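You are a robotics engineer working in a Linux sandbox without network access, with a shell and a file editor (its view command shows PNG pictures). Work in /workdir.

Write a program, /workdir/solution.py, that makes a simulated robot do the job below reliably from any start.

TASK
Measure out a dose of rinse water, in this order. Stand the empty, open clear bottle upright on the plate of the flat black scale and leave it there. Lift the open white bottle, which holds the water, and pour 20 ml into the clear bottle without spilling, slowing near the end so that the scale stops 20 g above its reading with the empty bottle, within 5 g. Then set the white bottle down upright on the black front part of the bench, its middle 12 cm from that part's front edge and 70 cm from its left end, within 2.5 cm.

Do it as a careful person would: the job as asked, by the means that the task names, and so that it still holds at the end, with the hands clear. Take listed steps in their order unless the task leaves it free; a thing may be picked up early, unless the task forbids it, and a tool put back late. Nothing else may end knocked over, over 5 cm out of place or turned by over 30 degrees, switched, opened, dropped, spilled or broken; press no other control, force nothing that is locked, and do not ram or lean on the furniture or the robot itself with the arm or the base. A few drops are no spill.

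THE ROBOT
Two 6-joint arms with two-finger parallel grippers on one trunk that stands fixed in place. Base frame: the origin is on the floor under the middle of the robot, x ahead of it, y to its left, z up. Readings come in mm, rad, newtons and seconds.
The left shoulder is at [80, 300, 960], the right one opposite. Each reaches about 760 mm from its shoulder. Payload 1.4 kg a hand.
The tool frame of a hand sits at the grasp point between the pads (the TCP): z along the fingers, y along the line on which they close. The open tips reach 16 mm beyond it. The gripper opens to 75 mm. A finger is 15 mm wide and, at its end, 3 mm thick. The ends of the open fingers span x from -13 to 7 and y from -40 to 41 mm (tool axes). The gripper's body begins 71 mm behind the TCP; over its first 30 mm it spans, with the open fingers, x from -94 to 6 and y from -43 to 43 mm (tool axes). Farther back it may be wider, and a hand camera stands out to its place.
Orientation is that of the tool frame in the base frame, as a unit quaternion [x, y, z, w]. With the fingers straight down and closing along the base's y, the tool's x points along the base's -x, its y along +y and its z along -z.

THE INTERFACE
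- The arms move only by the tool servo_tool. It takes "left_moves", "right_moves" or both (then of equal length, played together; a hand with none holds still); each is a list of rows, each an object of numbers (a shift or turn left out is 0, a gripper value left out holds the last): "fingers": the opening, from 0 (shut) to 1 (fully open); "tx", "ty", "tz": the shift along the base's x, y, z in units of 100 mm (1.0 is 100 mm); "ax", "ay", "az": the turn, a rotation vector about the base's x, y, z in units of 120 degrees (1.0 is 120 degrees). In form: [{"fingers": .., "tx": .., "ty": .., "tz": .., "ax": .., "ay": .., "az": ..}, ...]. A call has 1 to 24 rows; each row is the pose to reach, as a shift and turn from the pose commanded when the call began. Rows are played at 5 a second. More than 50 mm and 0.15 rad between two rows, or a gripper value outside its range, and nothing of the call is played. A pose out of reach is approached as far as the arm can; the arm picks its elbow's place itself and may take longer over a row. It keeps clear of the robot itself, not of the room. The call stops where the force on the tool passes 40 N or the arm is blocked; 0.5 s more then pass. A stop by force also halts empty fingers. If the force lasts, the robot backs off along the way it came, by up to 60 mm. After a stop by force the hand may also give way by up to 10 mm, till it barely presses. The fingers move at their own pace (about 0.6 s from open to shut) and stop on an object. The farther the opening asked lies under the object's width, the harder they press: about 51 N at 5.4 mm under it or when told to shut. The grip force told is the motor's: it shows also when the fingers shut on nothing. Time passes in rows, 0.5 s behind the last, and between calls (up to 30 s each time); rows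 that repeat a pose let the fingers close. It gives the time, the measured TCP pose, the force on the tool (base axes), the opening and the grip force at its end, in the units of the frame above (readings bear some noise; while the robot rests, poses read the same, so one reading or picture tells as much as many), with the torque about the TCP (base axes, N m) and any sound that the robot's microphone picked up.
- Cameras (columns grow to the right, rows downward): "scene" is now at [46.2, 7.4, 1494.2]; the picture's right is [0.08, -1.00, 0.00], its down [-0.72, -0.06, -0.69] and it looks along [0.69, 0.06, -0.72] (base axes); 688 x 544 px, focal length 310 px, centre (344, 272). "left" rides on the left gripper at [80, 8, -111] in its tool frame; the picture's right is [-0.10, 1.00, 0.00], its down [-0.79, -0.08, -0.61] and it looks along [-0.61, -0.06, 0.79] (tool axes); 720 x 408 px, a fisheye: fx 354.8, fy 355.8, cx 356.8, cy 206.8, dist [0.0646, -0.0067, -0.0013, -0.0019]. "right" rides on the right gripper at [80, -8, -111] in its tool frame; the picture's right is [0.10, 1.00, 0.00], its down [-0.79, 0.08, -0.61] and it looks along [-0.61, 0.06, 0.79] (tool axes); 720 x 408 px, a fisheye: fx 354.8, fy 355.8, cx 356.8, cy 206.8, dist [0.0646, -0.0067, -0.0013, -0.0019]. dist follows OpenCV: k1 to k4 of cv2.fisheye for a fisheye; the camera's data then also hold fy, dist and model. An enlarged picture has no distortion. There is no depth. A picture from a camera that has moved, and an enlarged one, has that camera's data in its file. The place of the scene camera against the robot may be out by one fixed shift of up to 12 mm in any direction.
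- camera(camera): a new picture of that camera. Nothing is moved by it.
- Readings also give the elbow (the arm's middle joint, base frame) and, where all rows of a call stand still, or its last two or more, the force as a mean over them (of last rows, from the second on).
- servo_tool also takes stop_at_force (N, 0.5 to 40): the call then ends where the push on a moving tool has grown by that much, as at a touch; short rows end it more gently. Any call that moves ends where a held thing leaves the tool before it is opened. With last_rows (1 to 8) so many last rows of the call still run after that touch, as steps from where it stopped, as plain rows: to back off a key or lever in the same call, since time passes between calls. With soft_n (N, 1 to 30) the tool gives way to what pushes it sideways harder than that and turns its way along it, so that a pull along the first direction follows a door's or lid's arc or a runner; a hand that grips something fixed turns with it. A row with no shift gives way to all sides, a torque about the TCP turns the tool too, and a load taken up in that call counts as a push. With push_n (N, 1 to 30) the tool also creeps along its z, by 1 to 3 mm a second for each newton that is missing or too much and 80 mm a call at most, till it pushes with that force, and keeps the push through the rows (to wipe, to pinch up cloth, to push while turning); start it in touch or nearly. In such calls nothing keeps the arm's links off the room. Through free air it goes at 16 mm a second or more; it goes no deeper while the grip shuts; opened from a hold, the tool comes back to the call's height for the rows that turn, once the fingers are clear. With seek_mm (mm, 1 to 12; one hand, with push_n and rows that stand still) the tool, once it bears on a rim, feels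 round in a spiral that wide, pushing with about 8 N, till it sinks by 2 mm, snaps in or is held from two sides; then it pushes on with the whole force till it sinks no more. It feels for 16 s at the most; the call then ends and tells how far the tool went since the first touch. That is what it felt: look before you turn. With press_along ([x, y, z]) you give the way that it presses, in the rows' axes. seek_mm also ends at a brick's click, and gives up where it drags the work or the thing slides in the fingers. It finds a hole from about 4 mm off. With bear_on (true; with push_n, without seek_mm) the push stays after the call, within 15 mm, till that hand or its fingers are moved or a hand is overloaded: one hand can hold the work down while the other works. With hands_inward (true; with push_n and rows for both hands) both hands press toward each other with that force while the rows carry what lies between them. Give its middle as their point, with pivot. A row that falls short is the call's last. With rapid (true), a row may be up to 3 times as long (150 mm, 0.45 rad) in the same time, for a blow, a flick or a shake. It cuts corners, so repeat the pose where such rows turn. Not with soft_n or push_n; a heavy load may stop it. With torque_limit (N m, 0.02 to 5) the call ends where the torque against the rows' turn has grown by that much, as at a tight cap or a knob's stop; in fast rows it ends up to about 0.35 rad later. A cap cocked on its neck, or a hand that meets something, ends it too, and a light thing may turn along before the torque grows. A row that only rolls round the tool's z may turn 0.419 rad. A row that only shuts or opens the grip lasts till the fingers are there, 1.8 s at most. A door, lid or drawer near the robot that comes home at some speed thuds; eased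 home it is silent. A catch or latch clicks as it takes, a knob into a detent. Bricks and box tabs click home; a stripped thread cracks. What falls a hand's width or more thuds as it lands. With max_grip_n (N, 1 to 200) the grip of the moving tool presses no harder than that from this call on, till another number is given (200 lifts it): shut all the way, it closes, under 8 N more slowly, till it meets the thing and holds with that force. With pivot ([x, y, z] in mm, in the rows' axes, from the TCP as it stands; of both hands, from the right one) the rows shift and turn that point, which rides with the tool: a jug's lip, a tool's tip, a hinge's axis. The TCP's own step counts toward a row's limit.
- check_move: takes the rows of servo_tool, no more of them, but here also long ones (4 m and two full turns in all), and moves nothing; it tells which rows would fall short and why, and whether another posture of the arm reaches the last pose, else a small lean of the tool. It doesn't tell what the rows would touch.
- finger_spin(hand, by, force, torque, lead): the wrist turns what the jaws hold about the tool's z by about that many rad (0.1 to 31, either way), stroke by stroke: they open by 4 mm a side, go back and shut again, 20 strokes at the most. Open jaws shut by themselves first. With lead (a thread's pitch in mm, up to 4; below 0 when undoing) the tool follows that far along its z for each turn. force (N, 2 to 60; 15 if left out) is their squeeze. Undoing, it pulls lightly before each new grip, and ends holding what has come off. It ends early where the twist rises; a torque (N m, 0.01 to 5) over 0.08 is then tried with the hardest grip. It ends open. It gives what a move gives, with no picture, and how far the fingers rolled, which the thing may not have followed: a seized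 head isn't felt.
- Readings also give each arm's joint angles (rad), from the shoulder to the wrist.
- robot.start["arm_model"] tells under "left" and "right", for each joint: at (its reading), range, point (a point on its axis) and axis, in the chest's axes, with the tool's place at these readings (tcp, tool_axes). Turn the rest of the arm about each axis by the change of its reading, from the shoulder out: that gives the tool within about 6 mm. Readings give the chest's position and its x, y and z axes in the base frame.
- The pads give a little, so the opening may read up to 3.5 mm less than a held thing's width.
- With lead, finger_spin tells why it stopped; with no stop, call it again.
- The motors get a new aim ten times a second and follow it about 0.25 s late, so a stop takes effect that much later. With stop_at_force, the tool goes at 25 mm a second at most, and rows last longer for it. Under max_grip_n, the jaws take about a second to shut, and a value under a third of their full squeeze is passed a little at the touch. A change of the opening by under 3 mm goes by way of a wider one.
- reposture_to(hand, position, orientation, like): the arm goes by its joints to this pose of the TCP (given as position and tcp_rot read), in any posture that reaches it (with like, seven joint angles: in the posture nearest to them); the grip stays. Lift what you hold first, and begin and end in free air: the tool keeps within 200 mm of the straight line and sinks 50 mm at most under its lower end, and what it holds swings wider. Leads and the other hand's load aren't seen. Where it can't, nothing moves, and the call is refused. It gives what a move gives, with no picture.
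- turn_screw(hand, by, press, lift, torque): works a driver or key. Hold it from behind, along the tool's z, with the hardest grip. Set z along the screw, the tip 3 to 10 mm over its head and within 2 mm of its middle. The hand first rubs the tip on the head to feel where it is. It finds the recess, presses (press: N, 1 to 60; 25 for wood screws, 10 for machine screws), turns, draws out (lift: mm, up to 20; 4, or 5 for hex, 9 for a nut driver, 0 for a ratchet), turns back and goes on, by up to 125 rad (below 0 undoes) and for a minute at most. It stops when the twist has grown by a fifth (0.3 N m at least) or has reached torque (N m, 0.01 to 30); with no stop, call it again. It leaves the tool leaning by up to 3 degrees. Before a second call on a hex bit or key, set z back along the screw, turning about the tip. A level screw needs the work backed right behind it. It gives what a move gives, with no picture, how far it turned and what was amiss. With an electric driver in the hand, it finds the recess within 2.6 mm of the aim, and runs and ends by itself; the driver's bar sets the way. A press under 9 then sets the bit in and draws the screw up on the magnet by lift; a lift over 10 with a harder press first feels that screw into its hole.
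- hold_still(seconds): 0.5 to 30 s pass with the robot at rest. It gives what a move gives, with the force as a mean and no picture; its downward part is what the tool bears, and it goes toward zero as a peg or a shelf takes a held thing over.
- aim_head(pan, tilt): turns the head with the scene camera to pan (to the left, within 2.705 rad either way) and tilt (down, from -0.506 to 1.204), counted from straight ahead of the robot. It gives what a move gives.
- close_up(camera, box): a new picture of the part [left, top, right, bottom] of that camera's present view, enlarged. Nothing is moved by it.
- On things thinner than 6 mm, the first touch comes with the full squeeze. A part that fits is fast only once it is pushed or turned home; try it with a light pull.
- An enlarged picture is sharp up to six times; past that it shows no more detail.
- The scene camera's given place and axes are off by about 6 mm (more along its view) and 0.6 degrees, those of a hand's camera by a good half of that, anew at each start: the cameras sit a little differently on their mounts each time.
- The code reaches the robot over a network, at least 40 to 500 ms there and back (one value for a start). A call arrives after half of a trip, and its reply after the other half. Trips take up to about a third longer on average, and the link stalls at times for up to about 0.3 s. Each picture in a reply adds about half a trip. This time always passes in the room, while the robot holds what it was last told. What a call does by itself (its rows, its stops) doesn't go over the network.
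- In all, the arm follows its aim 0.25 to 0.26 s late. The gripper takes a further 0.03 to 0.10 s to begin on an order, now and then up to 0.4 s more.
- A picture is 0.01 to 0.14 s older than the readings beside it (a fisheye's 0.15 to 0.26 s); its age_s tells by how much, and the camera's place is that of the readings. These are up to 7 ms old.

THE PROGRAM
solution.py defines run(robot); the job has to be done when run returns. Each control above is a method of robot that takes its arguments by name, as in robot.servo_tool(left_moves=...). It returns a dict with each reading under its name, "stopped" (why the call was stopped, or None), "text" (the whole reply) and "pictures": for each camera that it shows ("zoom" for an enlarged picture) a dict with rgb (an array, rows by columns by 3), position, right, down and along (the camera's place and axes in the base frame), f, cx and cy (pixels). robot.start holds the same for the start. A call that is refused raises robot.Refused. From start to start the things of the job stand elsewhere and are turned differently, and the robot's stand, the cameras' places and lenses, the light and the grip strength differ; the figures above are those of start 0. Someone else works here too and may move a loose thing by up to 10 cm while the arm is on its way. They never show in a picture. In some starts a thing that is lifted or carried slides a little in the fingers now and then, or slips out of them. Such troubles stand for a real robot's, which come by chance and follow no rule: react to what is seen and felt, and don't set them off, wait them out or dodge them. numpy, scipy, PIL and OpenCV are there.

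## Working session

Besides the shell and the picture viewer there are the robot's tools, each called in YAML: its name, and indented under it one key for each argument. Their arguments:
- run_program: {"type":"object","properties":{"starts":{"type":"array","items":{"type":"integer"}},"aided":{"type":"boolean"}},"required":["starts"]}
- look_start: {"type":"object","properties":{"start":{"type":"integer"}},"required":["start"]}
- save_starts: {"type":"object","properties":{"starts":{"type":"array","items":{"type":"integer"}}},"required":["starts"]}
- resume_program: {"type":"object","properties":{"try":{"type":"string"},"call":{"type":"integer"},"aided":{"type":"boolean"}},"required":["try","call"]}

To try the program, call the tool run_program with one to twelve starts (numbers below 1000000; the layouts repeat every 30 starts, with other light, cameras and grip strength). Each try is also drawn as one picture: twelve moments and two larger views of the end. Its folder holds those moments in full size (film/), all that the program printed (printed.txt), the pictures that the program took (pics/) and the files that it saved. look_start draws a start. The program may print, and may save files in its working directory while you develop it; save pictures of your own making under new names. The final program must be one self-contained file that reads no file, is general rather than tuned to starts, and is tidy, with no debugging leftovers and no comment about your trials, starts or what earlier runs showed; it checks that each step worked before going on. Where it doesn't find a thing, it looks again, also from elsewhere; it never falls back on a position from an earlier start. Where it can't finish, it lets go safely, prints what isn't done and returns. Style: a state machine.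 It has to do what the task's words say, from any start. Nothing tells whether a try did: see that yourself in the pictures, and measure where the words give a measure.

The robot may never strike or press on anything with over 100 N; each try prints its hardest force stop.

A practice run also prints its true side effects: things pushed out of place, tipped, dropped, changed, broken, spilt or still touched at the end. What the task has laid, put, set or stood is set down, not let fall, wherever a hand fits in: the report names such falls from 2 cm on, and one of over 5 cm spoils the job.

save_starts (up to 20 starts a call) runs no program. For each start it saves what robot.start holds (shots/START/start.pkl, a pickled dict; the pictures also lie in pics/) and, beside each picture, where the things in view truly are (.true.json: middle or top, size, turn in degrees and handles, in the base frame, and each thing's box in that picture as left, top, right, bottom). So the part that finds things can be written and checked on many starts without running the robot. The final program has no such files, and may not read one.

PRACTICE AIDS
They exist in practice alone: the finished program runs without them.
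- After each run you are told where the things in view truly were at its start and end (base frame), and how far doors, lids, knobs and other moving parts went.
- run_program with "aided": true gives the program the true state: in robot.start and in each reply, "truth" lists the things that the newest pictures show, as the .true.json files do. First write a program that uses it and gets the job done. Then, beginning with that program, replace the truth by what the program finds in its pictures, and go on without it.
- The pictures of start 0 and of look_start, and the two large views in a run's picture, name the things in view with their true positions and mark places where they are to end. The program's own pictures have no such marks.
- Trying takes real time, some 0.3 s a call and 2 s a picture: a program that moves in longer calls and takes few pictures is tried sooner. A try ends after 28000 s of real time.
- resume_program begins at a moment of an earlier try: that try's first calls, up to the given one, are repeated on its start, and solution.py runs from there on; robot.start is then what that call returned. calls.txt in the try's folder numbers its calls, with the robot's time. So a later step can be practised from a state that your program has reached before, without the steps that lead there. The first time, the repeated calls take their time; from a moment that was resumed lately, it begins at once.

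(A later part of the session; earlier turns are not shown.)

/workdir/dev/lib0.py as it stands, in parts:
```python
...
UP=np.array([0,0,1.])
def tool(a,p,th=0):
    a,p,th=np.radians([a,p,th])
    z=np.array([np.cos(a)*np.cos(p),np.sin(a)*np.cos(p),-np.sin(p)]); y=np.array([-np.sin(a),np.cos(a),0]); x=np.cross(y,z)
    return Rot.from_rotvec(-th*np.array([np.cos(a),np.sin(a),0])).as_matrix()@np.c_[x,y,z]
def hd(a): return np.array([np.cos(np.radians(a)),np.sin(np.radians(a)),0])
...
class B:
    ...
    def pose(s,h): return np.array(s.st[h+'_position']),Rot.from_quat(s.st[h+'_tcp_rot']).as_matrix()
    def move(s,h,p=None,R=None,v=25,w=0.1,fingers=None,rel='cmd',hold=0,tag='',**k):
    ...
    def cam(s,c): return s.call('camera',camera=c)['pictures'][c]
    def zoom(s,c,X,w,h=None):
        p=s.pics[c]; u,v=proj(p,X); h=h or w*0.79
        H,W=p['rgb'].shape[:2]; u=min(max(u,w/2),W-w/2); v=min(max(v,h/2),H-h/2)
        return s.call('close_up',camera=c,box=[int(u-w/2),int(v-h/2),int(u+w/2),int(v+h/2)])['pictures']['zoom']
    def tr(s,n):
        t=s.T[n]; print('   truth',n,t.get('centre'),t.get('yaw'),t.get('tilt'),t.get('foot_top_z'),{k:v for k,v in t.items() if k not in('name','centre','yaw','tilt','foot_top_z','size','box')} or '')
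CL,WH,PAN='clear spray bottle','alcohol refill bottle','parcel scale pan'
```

run_program:
  starts: [0]
  aided: true

```text
start 0: the program ran to its end; ended at 30 s after 30 calls; force stops 0; side effects: none; picture: runs/005_start0/film.png
truly, at the start (base frame, mm): clear spray bottle middle [614.0, 260.0, 850.0], turned 114.0 degrees; parcel scale pan top [618.0, 93.0, 778.0], turned -90.0 degrees; alcohol refill bottle middle [645.0, -118.0, 835.0], turned 24.0 degrees; repair bench top [890.0, -40.0, 760.0], turned -90.0 degrees; red refill cap middle [650.0, -250.0, 768.0], turned -90.0 degrees; parcel scale tare button middle [514.0, 38.0, 779.0], slid to -0.0 (shut 0.0, open 2.0); parcel scale middle [600.0, 93.0, 769.0], turned -90.0 degrees; red socket switch middle [800.0, 303.0, 798.0], turned to -12.0 degrees (shut -12.0, open 12.0); spray button middle [726.0, 528.0, 776.0], slid to -0.0 (shut 0.0, open 5.0); steel screw tray middle [775.0, 143.0, 766.0], turned -86.0 degrees; white spray head middle [827.0, 559.0, 776.0], turned -73.0 degrees
truly, at the end (base frame, mm): clear spray bottle middle [614.0, 260.0, 850.0], turned 114.0 degrees; parcel scale pan top [618.0, 93.0, 778.0], turned -90.0 degrees; alcohol refill bottle middle [645.0, -118.0, 835.0], turned 24.0 degrees; repair bench top [890.0, -40.0, 760.0], turned -90.0 degrees; red refill cap middle [650.0, -250.0, 768.0], turned -90.0 degrees; parcel scale tare button middle [514.0, 38.0, 779.0], slid to -0.0 (shut 0.0, open 2.0); parcel scale middle [600.0, 93.0, 769.0], turned -90.0 degrees; red socket switch middle [800.0, 303.0, 798.0], turned to -12.0 degrees (shut -12.0, open 12.0); steel screw tray middle [775.0, 143.0, 766.0], turned -86.0 degrees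; large phone battery middle [882.0, -129.0, 783.0], turned -93.0 degrees; white tablet middle [889.0, -124.0, 773.0], turned -95.0 degrees; opened smartphone middle [893.0, -131.0, 782.0], turned -93.0 degrees; white phone frame middle [827.0, -319.0, 764.0], turned -63.0 degrees; black tablet middle [902.0, -134.0, 764.0], turned -93.0 degrees; spray button middle [726.0, 528.0, 776.0], slid to -0.0 (shut 0.0, open 5.0); white spray head middle [827.0, 559.0, 776.0], turned -73.0 degrees
truly, parts that move: parcel scale tare button slides from 0 (shut) to 2 (open) mm: -0 at the start, -0 to -0 on the way, -0 at the end; red socket switch turns from -12 (shut) to 12 (open) degrees: -12 at the start, -12 to -12 on the way, -12 at the end; spray button slides from 0 (shut) to 5 (open) mm: -0 at the start, -0 to -0 on the way, -0 at the end
eft t=9.7 pos [484.8 269.5 871. ] err [0.5 0.1 1. ] rot [-0.1 -0.3  0.1] vs cmd [-3.8  2.3 -0.8] F [-2.9, 1.2, 0.7] w 75.0 0.1  
8  left t=11.7 pos [555.5 261.4 873.2] err [ 1.3 -2.9  3.2] rot [-0.1 -1.1 -0.3] vs cmd [-2.4 -0.6  2.4] F [-5.1, 1.2, 0.8] w 75.0 0.0  
11  left t=13.1 pos [555.8 262.6 872.8] err [-2.1 -1.4  2. ] rot [-0.1 -0.6  0.1] vs cmd [-2.1 -1.4  2. ] F [-3.6, 0.3, 1.6] w 75.0 0.1  
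12  left t=13.9 pos [556.4 263.4 874. ] err [-1.5 -2.6  3.2] rot [-0.1 -0.7 -0.1] vs cmd [-1.5 -2.6  3.2] F [-4.4, -0.3, 0.2] w 75.0 0.0  
13  left t=14.8 pos [556.6 263.1 874. ] err [-1.3 -0.9  3.2] rot [-0.1 -0.7 -0.1] vs cmd [-1.3 -0.9  3.2] F [-4.5, -0.9, -0.2] w 75.0 0.1  
14  left t=15.7 pos [556.6 262.  872.4] err [-1.3 -0.   1.6] rot [-0.1 -0.5 -0.1] vs cmd [-1.3 -0.   1.6] F [-5.4, 0.3, 1.6] w 75.0 0.0  
15  left t=16.5 pos [556.4 262.3 872.4] err [-1.5  0.3 -0.4] rot [-0.1 -0.3 -0.1] vs cmd [-1.5  0.3 -0.4] F [-2.5, -0.1, 0.2] w 75.0 0.1  
16  left t=17.4 pos [556.3 262.7 872.3] err [-1.6  0.7 -2.5] rot [-0.1 -0.1  0.1] vs cmd [-1.6  0.7 -2.5] F [-2.9, 0.2, -3.5] w 75.0 0.1  
17  left t=18.3 pos [556.2 262.2 872.5] err [-1.7  0.2 -0.3] rot [-0.  -0.1 -0. ] vs cmd [-1.7  0.2 -0.3] F [-1.4, 0.1, 0.8] w 75.0 0.1  
18  left t=19.1 pos [556.4 262.3 872.7] err [-1.5  0.3  1.9] rot [-0.  -0.2 -0. ] vs cmd [-1.5  0.3  1.9] F [-1.5, 0.0, 1.5] w 75.0 0.1  
19  left t=20.0 pos [557.  262.5 871.5] err [-2.9  0.5  0.7] rot [-0.1  0.  -0.1] vs cmd [-2.9  0.5  0.7] F [-6.4, 0.4, 0.1] w 75.0 0.0  
20  left t=20.9 pos [559.9 262.6 872.4] err [-2.   0.6  1.6] rot [-0.  -0.2 -0. ] vs cmd [-2.   0.6  1.6] F [-1.7, -0.3, -0.5] w 75.0 0.0  
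21  left t=21.8 pos [559.7 261.7 872. ] err [-0.2 -0.3  1.2] rot [-0.1 -0.2 -0.1] vs cmd [-0.2 -0.3  1.2] F [-0.3, -0.3, 1.1] w 75.0 0.0  
22  left t=22.6 pos [558.9 261.6 871.5] err [ 1.  -0.4  0.7] rot [-0.1 -0.2 -0.1] vs cmd [ 1.  -0.4  0.7] F [2.7, 0.0, -0.2] w 75.0 0.1  
23  right t=26.5 pos [ 518.3 -157.   859.5] err [-2.6 -0.4 -0.5] rot [-0.1  0.6 -0.4] vs cmd [-2.6 -0.4 -0.5] F [-2.9, -1.6, 3.6] w 75.0 0.1  
24  right t=27.5 pos [ 521.8 -156.5  840. ] err [0.9 0.1 0. ] rot [ 0.1 -0.1  0.1] vs cmd [-1.6 -0.3 -0.5] F [-2.4, 0.3, 3.6] w 75.0 0.1  
27  right t=29.5 pos [ 589.5 -135.5  845.1] err [1.8 0.3 5.1] rot [ 0.4 -1.2  0. ] vs cmd [0.2 0.1 4.6] F [-5.7, -1.8, 2.7] w 75.0 0.2  
   truth clear spray bottle [614.0, 260.0, 850.0] 114.0 0 [760.0, 941.0] 
   truth alcohol refill bottle [645.0, -118.0, 835.0] 24.0 0 [760.0, 910.0]
```

```bash
cd /workdir; cat > dev/mont.py <<'E'
import cv2,numpy as np,sys
def mont(files,cols,out='/workdir/v/a.png',h=None,flip=False):
    ims=[cv2.imread(f) if isinstance(f,str) else f for f in files]
    if h: ims=[cv2.resize(i,None,fx=h/i.shape[0],fy=h/i.shape[0],interpolation=cv2.INTER_AREA if h<i.shape[0] else cv2.INTER_CUBIC) for i in ims]
    rows=[]
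    for k in range(0,len(ims),cols):
        r=ims[k:k+cols]; H=max(i.shape[0] for i in r)
        rows.append(np.hstack([np.pad(i,((0,H-i.shape[0]),(0,2),(0,0))) for i in r]))
    W=max(r.shape[1] for r in rows)
    cv2.imwrite(out,np.vstack([np.pad(r,((0,2),(0,W-r.shape[1]),(0,0))) for r in rows]))
if __name__=='__main__':
    mont(sys.argv[3:],int(sys.argv[1]),h=int(sys.argv[2]) or None)
E
ls runs/005_start0/pics/*.png | xargs -n1 basename | tr '\n' ' '; P=runs/005_start0/pics; python3 dev/mont.py 2 0 $P/006_left.png $P/009_left.png $P/025_right.png $P/028_right.png $P/029_scene.png $P/030_zoom.png
```

```text
000_left.png 000_right.png 000_scene.png 004_scene.png 007_left.png 008_zoom.png 011_left.png 012_zoom.png 029_right.png 031_zoom.png 033_right.png 034_scene.png 035_zoom.png [ WARN:0@0.030] global loadsave.cpp:275 findDecoder imread_('runs/005_start0/pics/006_left.png'): can't open/read file: check file path/integrity
[ WARN:0@0.030] global loadsave.cpp:275 findDecoder imread_('runs/005_start0/pics/009_left.png'): can't open/read file: check file path/integrity
[ WARN:0@0.030] global loadsave.cpp:275 findDecoder imread_('runs/005_start0/pics/025_right.png'): can't open/read file: check file path/integrity
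[ WARN:0@0.030] global loadsave.cpp:275 findDecoder imread_('runs/005_start0/pics/028_right.png'): can't open/read file: check file path/integrity
[ WARN:0@0.030] global loadsave.cpp:275 findDecoder imread_('runs/005_start0/pics/029_scene.png'): can't open/read file: check file path/integrity
[ WARN:0@0.030] global loadsave.cpp:275 findDecoder imread_('runs/005_start0/pics/030_zoom.png'): can't open/read file: check file path/integrity
Traceback (most recent call last):
  File "/workdir/dev/mont.py", line 12, in <module>
    mont(sys.argv[3:],int(sys.argv[1]),h=int(sys.argv[2]) or None)
    ~~~~^^^^^^^^^^^^^^^^^^^^^^^^^^^^^^^^^^^^^^^^^^^^^^^^^^^^^^^^^^
  File "/workdir/dev/mont.py", line 7, in mont
    r=ims[k:k+cols]; H=max(i.shape[0] for i in r)
                       ~~~^^^^^^^^^^^^^^^^^^^^^^^
  File "/workdir/dev/mont.py", line 7, in <genexpr>
    r=ims[k:k+cols]; H=max(i.shape[0] for i in r)
                           ^^^^^^^
AttributeError: 'NoneType' object has no attribute 'shape'
```

View /workdir/v/a.png

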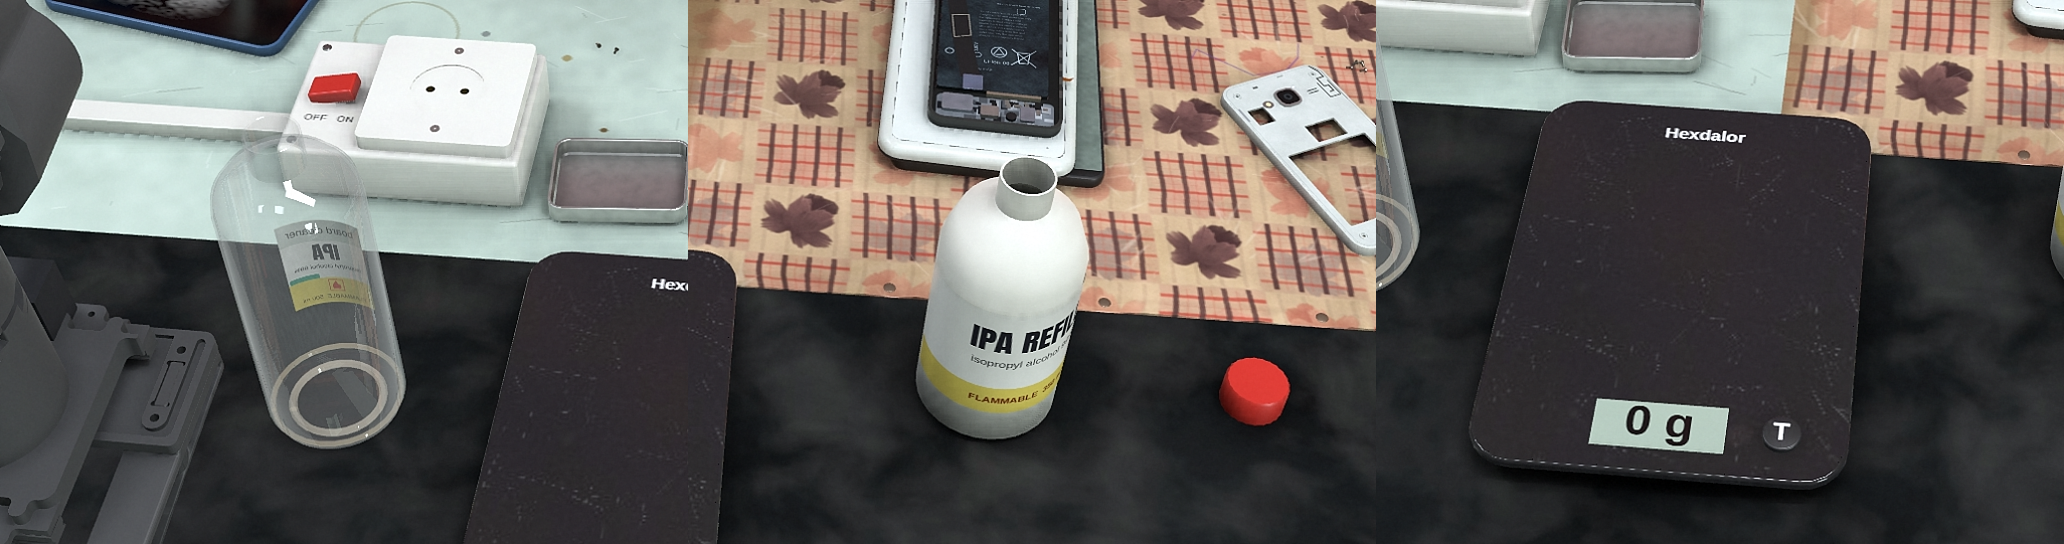

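```bash
cd /workdir; P=runs/005_start0/pics; python3 dev/mont.py 3 0 $P/007_left.png $P/011_left.png $P/034_scene.png $P/029_right.png $P/033_right.png  $P/035_zoom.png
```

```text
(no output)
```

View /workdir/v/a.png

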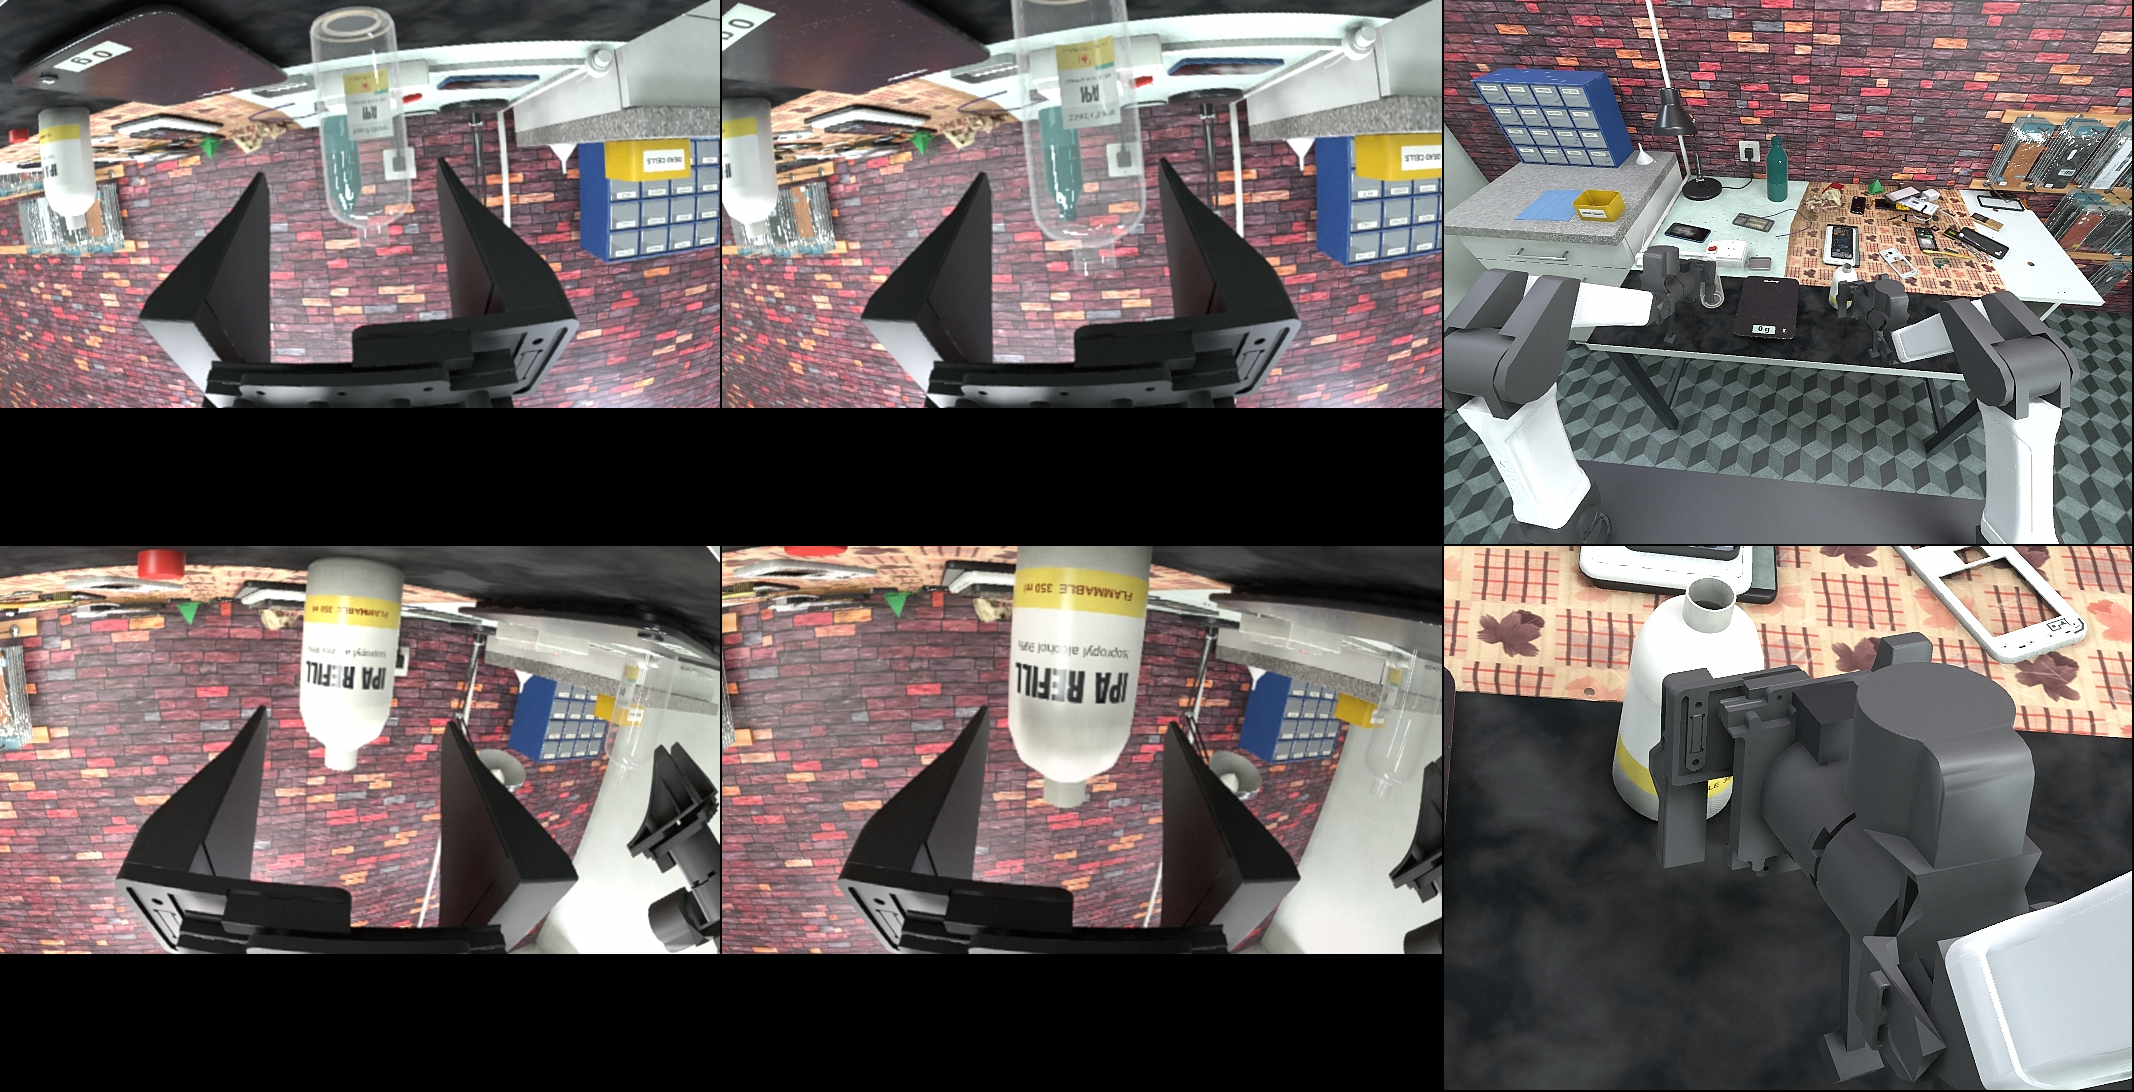

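```bash
cd /workdir; P=runs/005_start0/pics; python3 dev/mont.py 3 0 $P/008_zoom.png $P/012_zoom.png $P/031_zoom.png; cat $P/008_zoom.json; echo; cat $P/031_zoom.json; ls $P
```

```text
{"position": [349.2, 287.4, 867.1], "right": [0.1261, 0.9887, 0.0806], "down": [-0.0597, -0.0736, 0.9955], "along": [0.9902, -0.1303, 0.0498], "f": 521.2, "cx": 346.1, "cy": 374.9, "age_s": 0.189}
{"position": [399.4, -203.9, 801.5], "right": [-0.3271, 0.9408, -0.0896], "down": [-0.3177, -0.0202, 0.948], "along": [0.89, 0.3385, 0.3054], "f": 521.4, "cx": 368.4, "cy": 374.8, "age_s": 0.214}000_left.json
000_left.png
000_right.json
000_right.png
000_scene.json
000_scene.png
004_scene.json
004_scene.png
007_left.json
007_left.png
008_zoom.json
008_zoom.png
011_left.json
011_left.png
012_zoom.json
012_zoom.png
029_right.json
029_right.png
031_zoom.json
031_zoom.png
033_right.json
033_right.png
034_scene.json
034_scene.png
035_zoom.json
035_zoom.png
```

View /workdir/v/a.png

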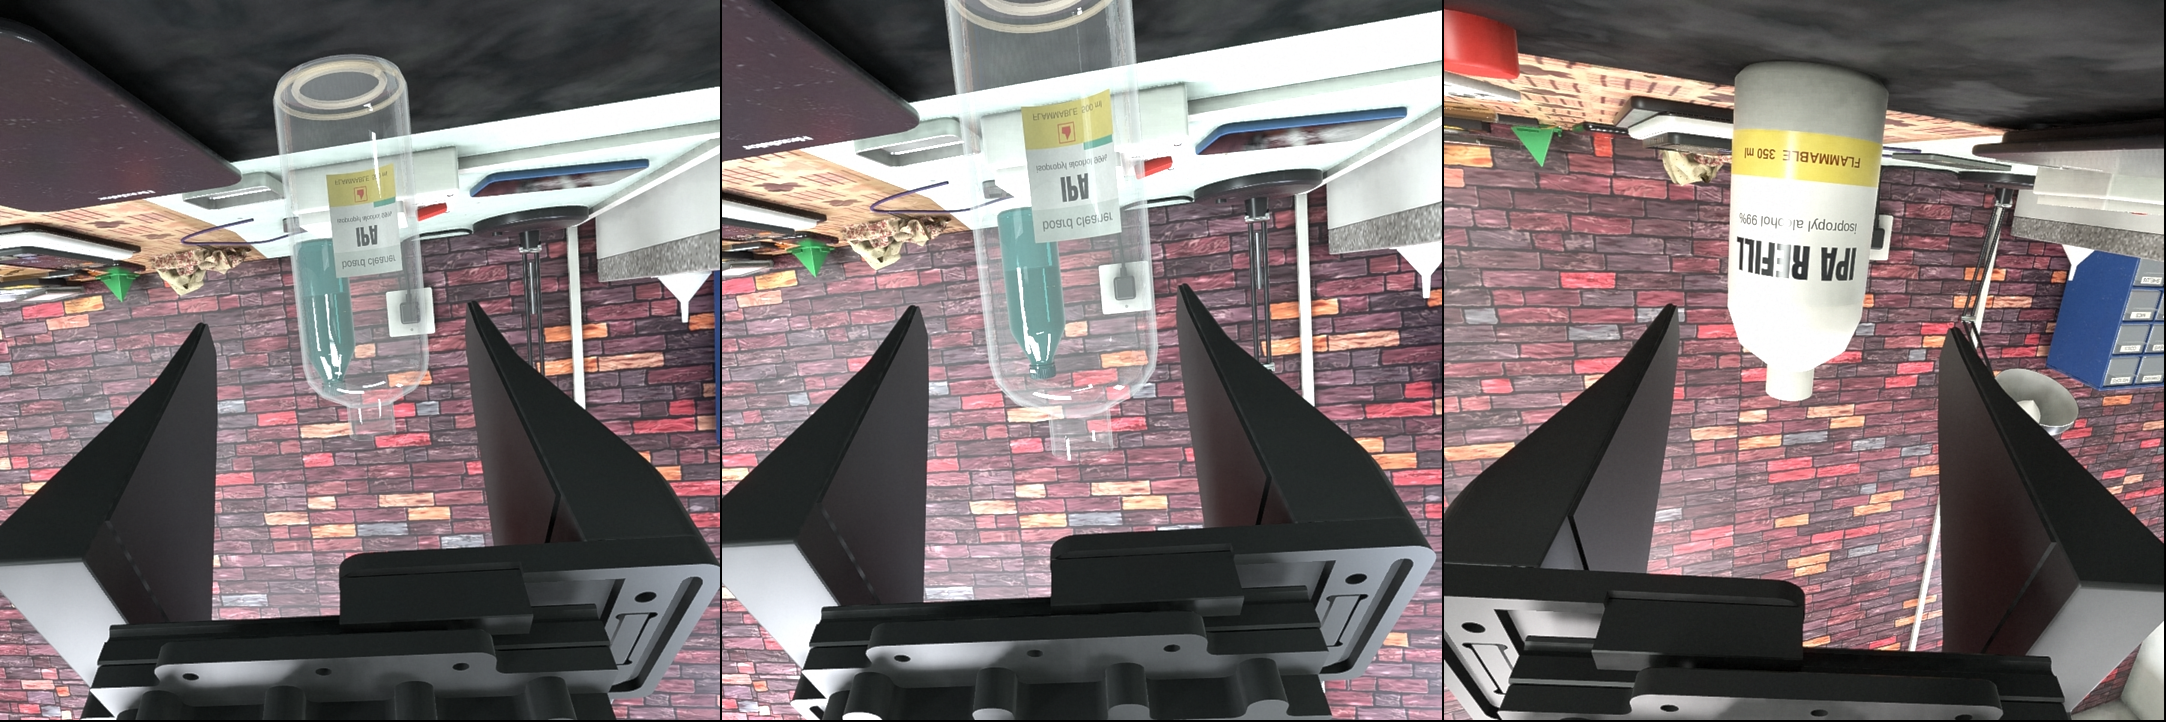

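```bash
cd /workdir; cat > dev/e2.py <<'E'
def run(robot):
    b=B(robot)
    c=np.array(b.T[CL]['centre']); w=np.array(b.T[WH]['centre']); pan=np.array(b.T[PAN]['top'])
    b.move('left',[330,330,1000],tool(0,35),v=40,w=.14)
    b.move('right',[330,-330,1000],tool(0,20),v=40,w=.14)
    b.cam('scene'); b.zoom('scene',pan+[-30,0,70],140)
    a=np.degrees(np.arctan2(c[1]-300,c[0]-60)); g=np.array([c[0],c[1],760+110])
    b.move('left',g-130*hd(a),tool(a,35))
    b.move('left',g-50*hd(a),tool(a,35),rel='m',v=15)
    b.move('left',g,tool(a,35),rel='m',v=10)
    b.cam('left'); b.tr(CL)
    b.move('left',fingers=0,max_grip_n=20,hold=6)
    b.cam('left'); b.tr(CL)
    b.move('left',b.cmd['left'][0]+[0,0,35],v=10)
    a=np.degrees(np.arctan2(pan[1]-300,pan[0]-60)); g=pan+[0,0,110]
    b.move('left',g+[0,0,17],tool(a,35),v=15,rel='m')
    b.cam('left'); b.tr(CL)
    for k in range(7):
        b.move('left',b.cmd['left'][0]+[0,0,-4],v=4,hold=2); b.zoom('scene',pan+[-30,0,0],100); b.tr(CL)
        if b.T[CL]['foot_top_z'][0]<=778: break
    b.move('left',fingers=1,hold=2)
    b.cam('left'); b.tr(CL)
    b.move('left',b.cmd['left'][0]-100*hd(a),v=15)
    b.cam('left'); b.tr(CL)
    b.move('left',pan+[0,0,190]-170*hd(-45),tool(-45,35))
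    b.cam('left'); b.zoom('left',pan+[0,0,170],200,200); b.zoom('scene',pan+[-30,0,70],140)
    a=np.degrees(np.arctan2(w[1]+300,w[0]-60)); g=np.array([w[0],w[1],760+80])
    b.move('right',g-130*hd(a)+[0,0,20],tool(a,20))
    b.move('right',g-50*hd(a),tool(a,20),rel='m',v=15)
    b.move('right',g,tool(a,20),rel='m',v=10)
    b.cam('right'); b.tr(WH)
    b.move('right',fingers=0,max_grip_n=35,hold=6)
    b.cam('right'); b.tr(WH)
    b.move('right',b.cmd['right'][0]+[0,0,40],v=10,hold=3)
    b.cam('right'); b.tr(WH)
E
cat dev/lib0.py dev/e2.py > solution.py
```

```text
(no output)
```

run_program:
  starts: [0]
  aided: true

```text
start 0: the program ran to its end; ended at 56 s after 43 calls; force stops 0; side effects: refill bottle is still touched; picture: runs/006_start0/film.png
truly, at the start (base frame, mm): clear spray bottle middle [614.0, 260.0, 850.0], turned 114.0 degrees; parcel scale pan top [618.0, 93.0, 778.0], turned -90.0 degrees; alcohol refill bottle middle [645.0, -118.0, 835.0], turned 24.0 degrees; repair bench top [890.0, -40.0, 760.0], turned -90.0 degrees; red refill cap middle [650.0, -250.0, 768.0], turned -90.0 degrees; parcel scale tare button middle [514.0, 38.0, 779.0], slid to -0.0 (shut 0.0, open 2.0); parcel scale middle [600.0, 93.0, 769.0], turned -90.0 degrees; red socket switch middle [800.0, 303.0, 798.0], turned to -12.0 degrees (shut -12.0, open 12.0); spray button middle [726.0, 528.0, 776.0], slid to -0.0 (shut 0.0, open 5.0); steel screw tray middle [775.0, 143.0, 766.0], turned -86.0 degrees; white spray head middle [827.0, 559.0, 776.0], turned -73.0 degrees
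truly, at the end (base frame, mm): clear spray bottle middle [626.0, 91.0, 868.0], turned 106.0 degrees; parcel scale pan top [618.0, 93.0, 778.0], turned -90.0 degrees; alcohol refill bottle middle [634.0, -121.0, 837.0], turned 24.0 degrees; repair bench top [890.0, -40.0, 760.0], turned -90.0 degrees; red refill cap middle [650.0, -250.0, 768.0], turned -90.0 degrees; parcel scale tare button middle [514.0, 38.0, 779.0], slid to -0.0 (shut 0.0, open 2.0); parcel scale middle [600.0, 93.0, 769.0], turned -90.0 degrees; large phone battery middle [882.0, -129.0, 783.0], turned -93.0 degrees; white tablet middle [889.0, -124.0, 773.0], turned -95.0 degrees; opened smartphone middle [893.0, -131.0, 782.0], turned -93.0 degrees; black tablet middle [902.0, -134.0, 764.0], turned -93.0 degrees; white phone frame middle [827.0, -319.0, 764.0], turned -63.0 degrees; steel screw tray middle [775.0, 143.0, 766.0], turned -86.0 degrees; red socket switch middle [800.0, 303.0, 798.0], turned to -12.0 degrees (shut -12.0, open 12.0); main circuit board middle [841.0, -468.0, 761.0], turned -91.0 degrees; spray button middle [726.0, 528.0, 776.0], slid to -0.0 (shut 0.0, open 5.0)
truly, parts that move: parcel scale tare button slides from 0 (shut) to 2 (open) mm: -0 at the start, -0 to -0 on the way, -0 at the end; red socket switch turns from -12 (shut) to 12 (open) degrees: -12 at the start, -12 to -12 on the way, -12 at the end; spray button slides from 0 (shut) to 5 (open) mm: -0 at the start, -0 to -0 on the way, -0 at the end
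[-0.1  0.2  0.3] vs cmd [-0.8  1.2  5.2] F [0.0, 0.6, 1.1] w 65.4 16.7  
   truth clear spray bottle [625.0, 91.0, 890.0] 102.0 1 [798.0, 981.0] 
20  left t=28.9 pos [622.9  93.9 907.7] err [-0.3  0.9  5.1] rot [-0.1  0.2  0.3] vs cmd [-0.3  0.9  5.1] F [0.1, -0.2, 1.9] w 65.4 16.3  
   truth clear spray bottle [626.0, 90.0, 885.0] 102.0 1 [794.0, 977.0] 
22  left t=30.6 pos [623.   94.2 904. ] err [-0.2  1.2  5.4] rot [-0.1  0.   0.3] vs cmd [-0.2  1.2  5.4] F [0.5, -0.4, 1.1] w 65.4 16.0  
   truth clear spray bottle [626.0, 90.0, 882.0] 102.0 1 [790.0, 973.0] 
24  left t=32.3 pos [622.   94.2 899.5] err [-1.2  1.2  4.9] rot [-0.1  0.2  0.3] vs cmd [-1.2  1.2  4.9] F [-0.6, 0.6, 1.2] w 65.4 15.9  
   truth clear spray bottle [625.0, 91.0, 877.0] 102.0 1 [786.0, 969.0] 
26  left t=34.0 pos [622.2  94.  895.5] err [-1.   1.   4.9] rot [0.  0.1 0.3] vs cmd [-1.   1.   4.9] F [0.6, 0.0, 1.4] w 65.4 16.4  
   truth clear spray bottle [625.0, 90.0, 873.0] 102.0 1 [782.0, 965.0] 
28  left t=35.8 pos [622.2  94.  895.3] err [-1.   1.   4.7] rot [-0.1  0.1  0.1] vs cmd [-1.   1.   4.7] F [0.2, -0.6, 0.6] w 75.0 0.0  
   truth clear spray bottle [626.0, 91.0, 868.0] 106.0 0 [778.0, 959.0] 
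30  left t=38.5 pos [529.7 128.2 885.3] err [ 0.3  0.5 -5.3] rot [0.1 0.9 0.1] vs cmd [ 0.3  0.5 -5.3] F [6.9, -1.2, -2.1] w 75.0 0.1  
   truth clear spray bottle [626.0, 91.0, 868.0] 106.0 0 [778.0, 959.0] 
32  left t=40.9 pos [497.6 212.2 959.2] err [-0.2 -1.  -8.8] rot [0.1 0.8 0.5] vs cmd [-0.2 -1.  -8.8] F [-2.3, -0.8, -3.6] w 75.0 0.1  
36  right t=45.5 pos [ 518.6 -159.3  859.4] err [-2.3 -2.7 -0.6] rot [-0.2  0.6 -0.4] vs cmd [-2.3 -2.7 -0.6] F [-4.1, -2.3, 3.4] w 75.0 0.0  
37  right t=47.8 pos [ 601.1 -133.   846. ] err [ 3.8 -0.1  6. ] rot [ 0.4 -1.1 -0.1] vs cmd [ 1.6 -2.8  5.4] F [-2.8, -0.6, 3.4] w 75.0 0.1  
38  right t=49.9 pos [ 643.8 -118.   840.6] err [-1.2  0.   0.6] rot [ 0.1 -0.4  0.1] vs cmd [ 0.4 -2.8  6. ] F [-4.3, -1.2, 2.6] w 75.0 0.1  
   truth alcohol refill bottle [645.0, -118.0, 835.0] 24.0 0 [760.0, 910.0] 
40  right t=52.6 pos [ 643.7 -117.5  840.1] err [ 0.3 -2.3  5.5] rot [ 0.2 -0.8 -0.1] vs cmd [ 0.3 -2.3  5.5] F [-3.0, -1.1, 2.3] w 67.2 30.6  
   truth alcohol refill bottle [645.0, -118.0, 835.0] 24.0 0 [760.0, 910.0] 
42  right t=55.3 pos [ 633.6 -121.   844.6] err [ -9.8  -5.8 -30. ] rot [-1.3  3.9 -0.3] vs cmd [ -9.8  -5.8 -30. ] F [0.2, 0.1, -4.6] w 67.2 31.1  
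   truth alcohol refill bottle [634.0, -121.0, 837.0] 24.0 5 [759.0, 915.0]
```

```bash
cd /workdir; head -22 runs/006_start0/printed.txt; P=runs/006_start0/pics; ls $P/*.png | xargs -n1 basename | tr '\n' ' '
```

```text
1  left t=2.6 pos [ 330.   330.4 1001.5] err [0.  0.4 1.5] rot [-0.3  0.1  0.1] vs cmd [0.  0.4 1.5] F [2.4, -0.2, 3.0] w 75.0 0.1  
2  right t=5.7 pos [ 330.6 -329.  1000.5] err [0.6 1.  0.5] rot [-0.3 -0.  -0.4] vs cmd [0.6 1.  0.5] F [-0.2, -0.2, 0.1] w 75.0 0.0  
5  left t=9.2 pos [480.6 270.8 868.8] err [-3.7  1.4 -1.2] rot [-0.   0.6 -0. ] vs cmd [-3.7  1.4 -1.2] F [-5.6, 1.4, 2.3] w 75.0 0.1  
6  left t=11.4 pos [566.8 263.  874.5] err [ 2.7 -0.6  4.5] rot [-0.1 -1.1 -0. ] vs cmd [-1.1  0.8  3.3] F [-3.9, 0.8, 0.7] w 75.0 0.1  
7  left t=13.5 pos [613.2 259.  870.7] err [-0.8 -1.   0.7] rot [ 0.  -0.2 -0.1] vs cmd [-1.9 -0.2  4. ] F [-5.2, 0.7, 0.9] w 75.0 0.1  
   truth clear spray bottle [614.0, 260.0, 850.0] 114.0 0 [760.0, 941.0] 
9  left t=16.4 pos [613.3 259.2 870.8] err [-1.8  0.   4.1] rot [-0.1 -0.7 -0.2] vs cmd [-1.8  0.   4.1] F [-3.7, 0.4, 1.2] w 66.0 20.3  
   truth clear spray bottle [614.0, 260.0, 851.0] 114.0 0 [760.0, 941.0] 
11  left t=18.4 pos [609.9 259.2 888.1] err [ -5.2   0.  -13.6] rot [ 0.1  1.6 -0.1] vs cmd [ -5.2   0.  -13.6] F [-1.3, -0.6, -3.1] w 66.0 20.2  
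12  left t=22.0 pos [621.2  94.8 919.2] err [ 3.2  1.8 14.2] rot [-0.6 -1.5  0.5] vs cmd [-2.   1.8  0.6] F [-6.3, 1.7, -1.5] w 65.4 16.1  
   truth clear spray bottle [624.0, 91.0, 897.0] 102.0 1 [806.0, 989.0] 
14  left t=23.7 pos [620.8  94.9 916.3] err [-2.4  1.9  1.7] rot [-0.1  0.4  0.3] vs cmd [-2.4  1.9  1.7] F [-3.8, 1.5, -0.4] w 65.4 16.5  
   truth clear spray bottle [624.0, 91.0, 894.0] 102.0 1 [803.0, 986.0] 
16  left t=25.4 pos [621.1  94.7 913.9] err [-2.1  1.7  3.3] rot [0.1 0.4 0.3] vs cmd [-2.1  1.7  3.3] F [-2.8, 1.3, 1.8] w 65.4 16.5  
   truth clear spray bottle [624.0, 91.0, 891.0] 102.0 1 [800.0, 983.0] 
18  left t=27.2 pos [622.4  94.2 911.8] err [-0.8  1.2  5.2] rot [-0.1  0.2  0.3] vs cmd [-0.8  1.2  5.2] F [0.0, 0.6, 1.1] w 65.4 16.7  
   truth clear spray bottle [625.0, 91.0, 890.0] 102.0 1 [798.0, 981.0] 
20  left t=28.9 pos [622.9  93.9 907.7] err [-0.3  0.9  5.1] rot [-0.1  0.2  0.3] vs cmd [-0.3  0.9  5.1] F [0.1, -0.2, 1.9] w 65.4 16.3  
   truth clear spray bottle [626.0, 90.0, 885.0] 102.0 1 [794.0, 977.0] 
22  left t=30.6 pos [623.   94.2 904. ] err [-0.2  1.2  5.4] rot [-0.1  0.   0.3] vs cmd [-0.2  1.2  5.4] F [0.5, -0.4, 1.1] w 65.4 16.0  
   truth clear spray bottle [626.0, 90.0, 882.0] 102.0 1 [790.0, 973.0] 
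24  left t=32.3 pos [622.   94.2 899.5] err [-1.2  1.2  4.9] rot [-0.1  0.2  0.3] vs cmd [-1.2  1.2  4.9] F [-0.6, 0.6, 1.2] w 65.4 15.9  
000_left.png 000_right.png 000_scene.png 004_scene.png 005_zoom.png 010_left.png 012_left.png 017_left.png 019_zoom.png 021_zoom.png 024_zoom.png 026_zoom.png 028_zoom.png 031_zoom.png 033_zoom.png 035_left.png 038_left.png 040_left.png 041_zoom.png 042_zoom.png 047_right.png 050_right.png 052_right.png 
```

```bash
cd /workdir; P=runs/006_start0/pics; python3 dev/mont.py 3 0 $P/012_left.png $P/040_left.png $P/052_right.png $P/033_zoom.png $P/041_zoom.png $P/042_zoom.png
```

```text
(no output)
```

View /workdir/v/a.png

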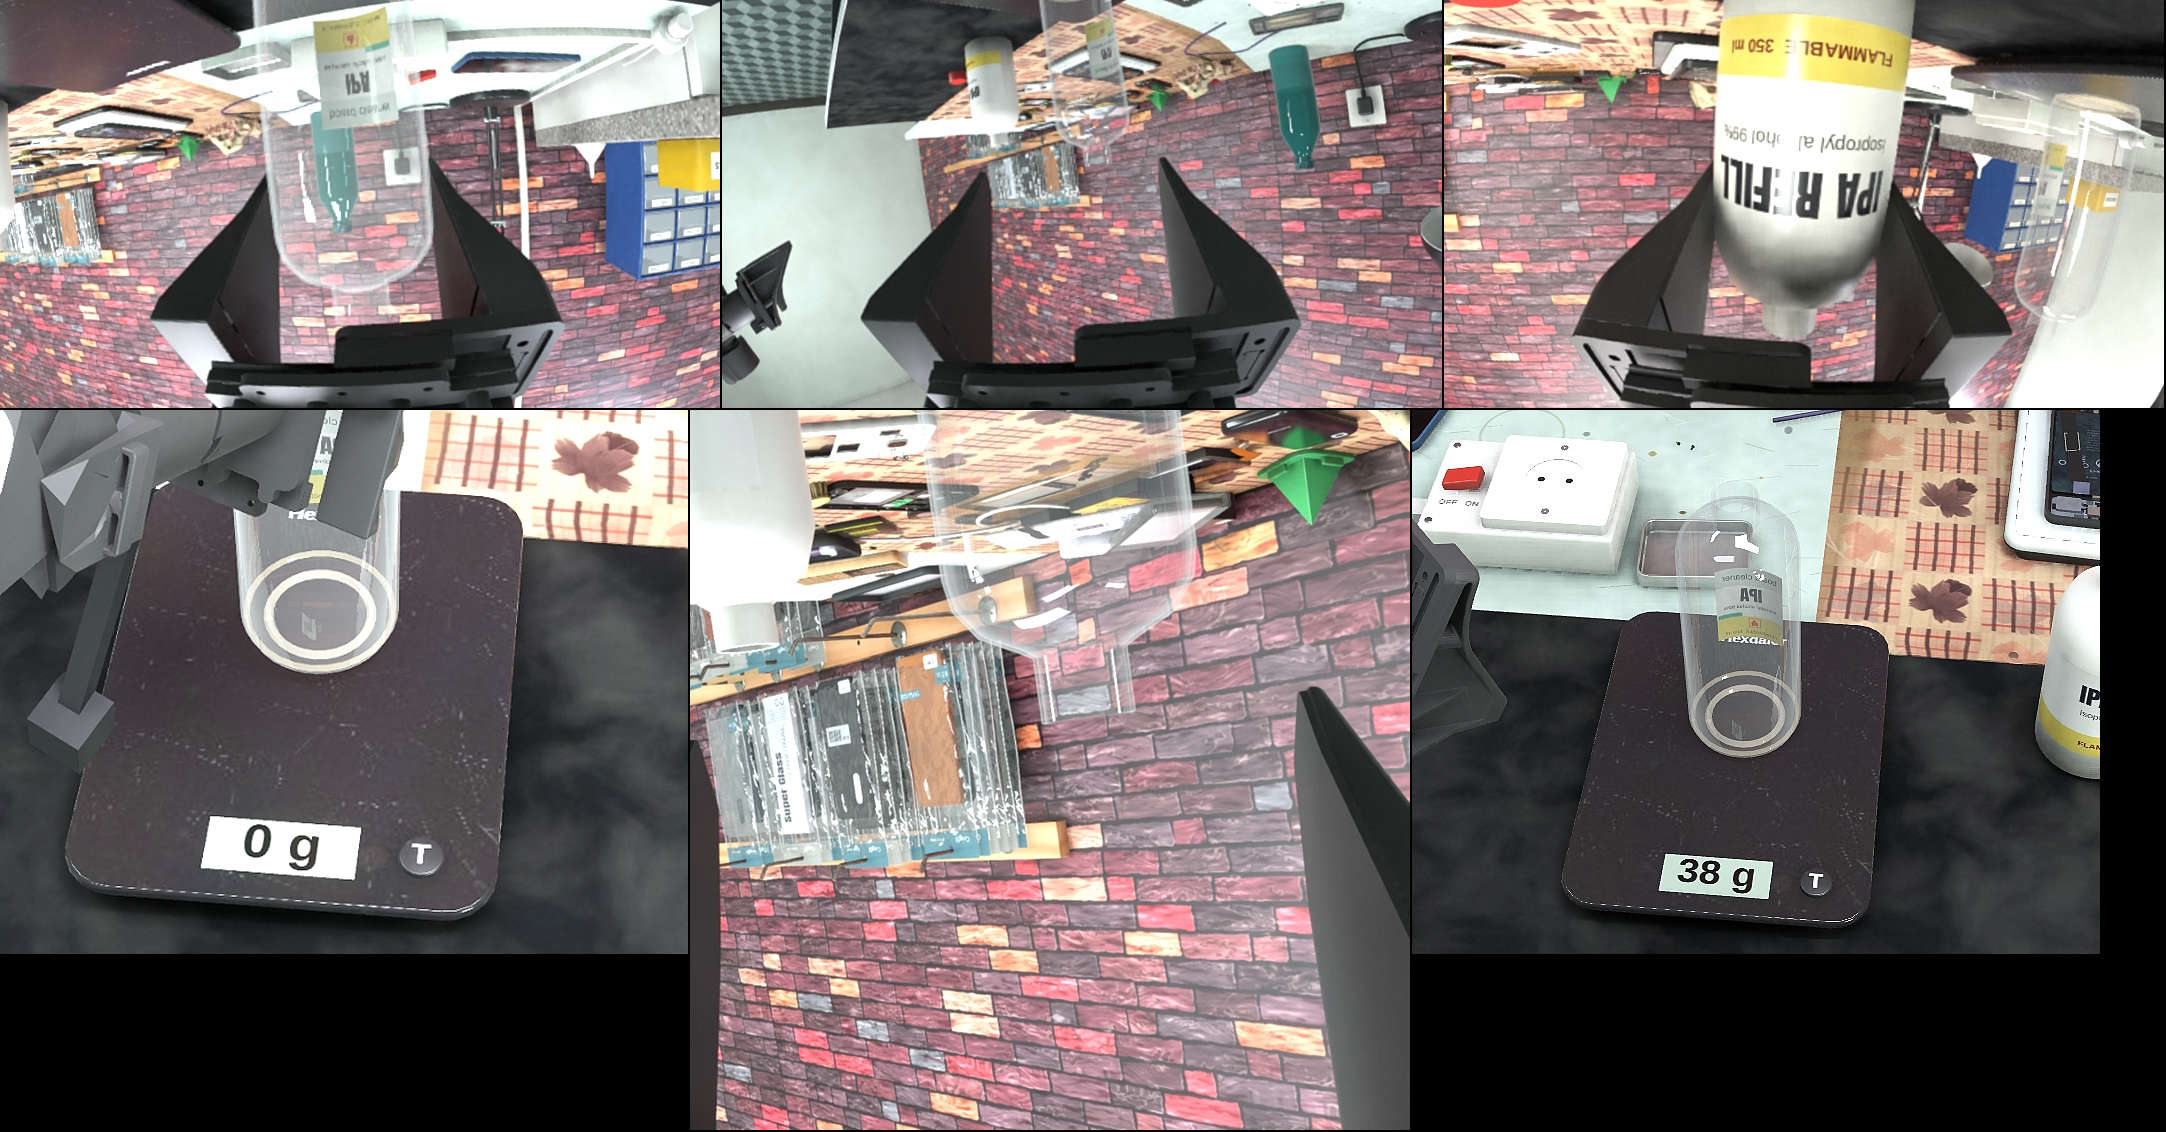

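```bash
cd /workdir; cat > dev/e3.py <<'E'
def run(robot):
    b=B(robot)
    b.cam('scene'); b.cam('left')
    c=np.array(b.T[CL]['centre']); M=np.array([c[0],c[1],959.])
    # bottle frame in tool
    p,R=b.pose('right')
    Rb=tool(0,20).T   # bottle axes (fwd,left,up) in tool
    lip_t=Rb@np.array([0,12,70.])
    def settle(p,R,n=3,**k):
        for i in range(n):
            b.move('right',p,R,rel='m',hold=1,**k)
            q,Q=b.pose('right')
            if np.linalg.norm(q-p)<1.5: break
    settle(p+[0,0,60],tool(17,20),v=15)
    b.cam('right'); b.tr(WH)
    A=50
    left=hd(A+90)
    R=tool(A,20,0); settle(M+[0,0,40]-70*left-R@lip_t,R,v=20,n=1)
    b.cam('right'); b.tr(WH)
    corr=np.zeros(3)
    for th,back,dz in [(30,40,35),(45,15,30),(55,3,22),(60,3,18),(63,3,15),(66,3,13),(69,3,11),(72,3,10),(75,3,10),(78,3,10),(81,3,10),(84,3,10)]:
        R=tool(A,20,th); L=M+[0,0,dz]-back*left
        settle(L-corr-R@lip_t,R,v=10,w=.06,n=2)
        b.zoom('scene',M+[-20,0,-70],140); b.tr(WH); b.tr(CL)
        t=b.T[WH]; q,Q=b.pose('right'); u=Q@Rb[:,2]; hz=u*[1,1,0]; hz/=np.linalg.norm(hz); tl=np.radians(t['tilt'])
        u2=hz*np.sin(tl)+UP*np.cos(tl); lip=np.array(t['centre'])+75*u2+12*(hz*np.cos(tl)-UP*np.sin(tl))
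        corr=lip-(q+Q@lip_t)
        print('   th',th,'read tilt',np.degrees(np.arccos(u[2])).round(1),'az',np.degrees(np.arctan2(u[1],u[0])).round(1),'lip-M',lip-M,'corr',corr)
        if th>=55: b.zoom('left',M,160,160)
E
cat dev/lib0.py dev/e3.py > solution.py
```

```text
(no output)
```

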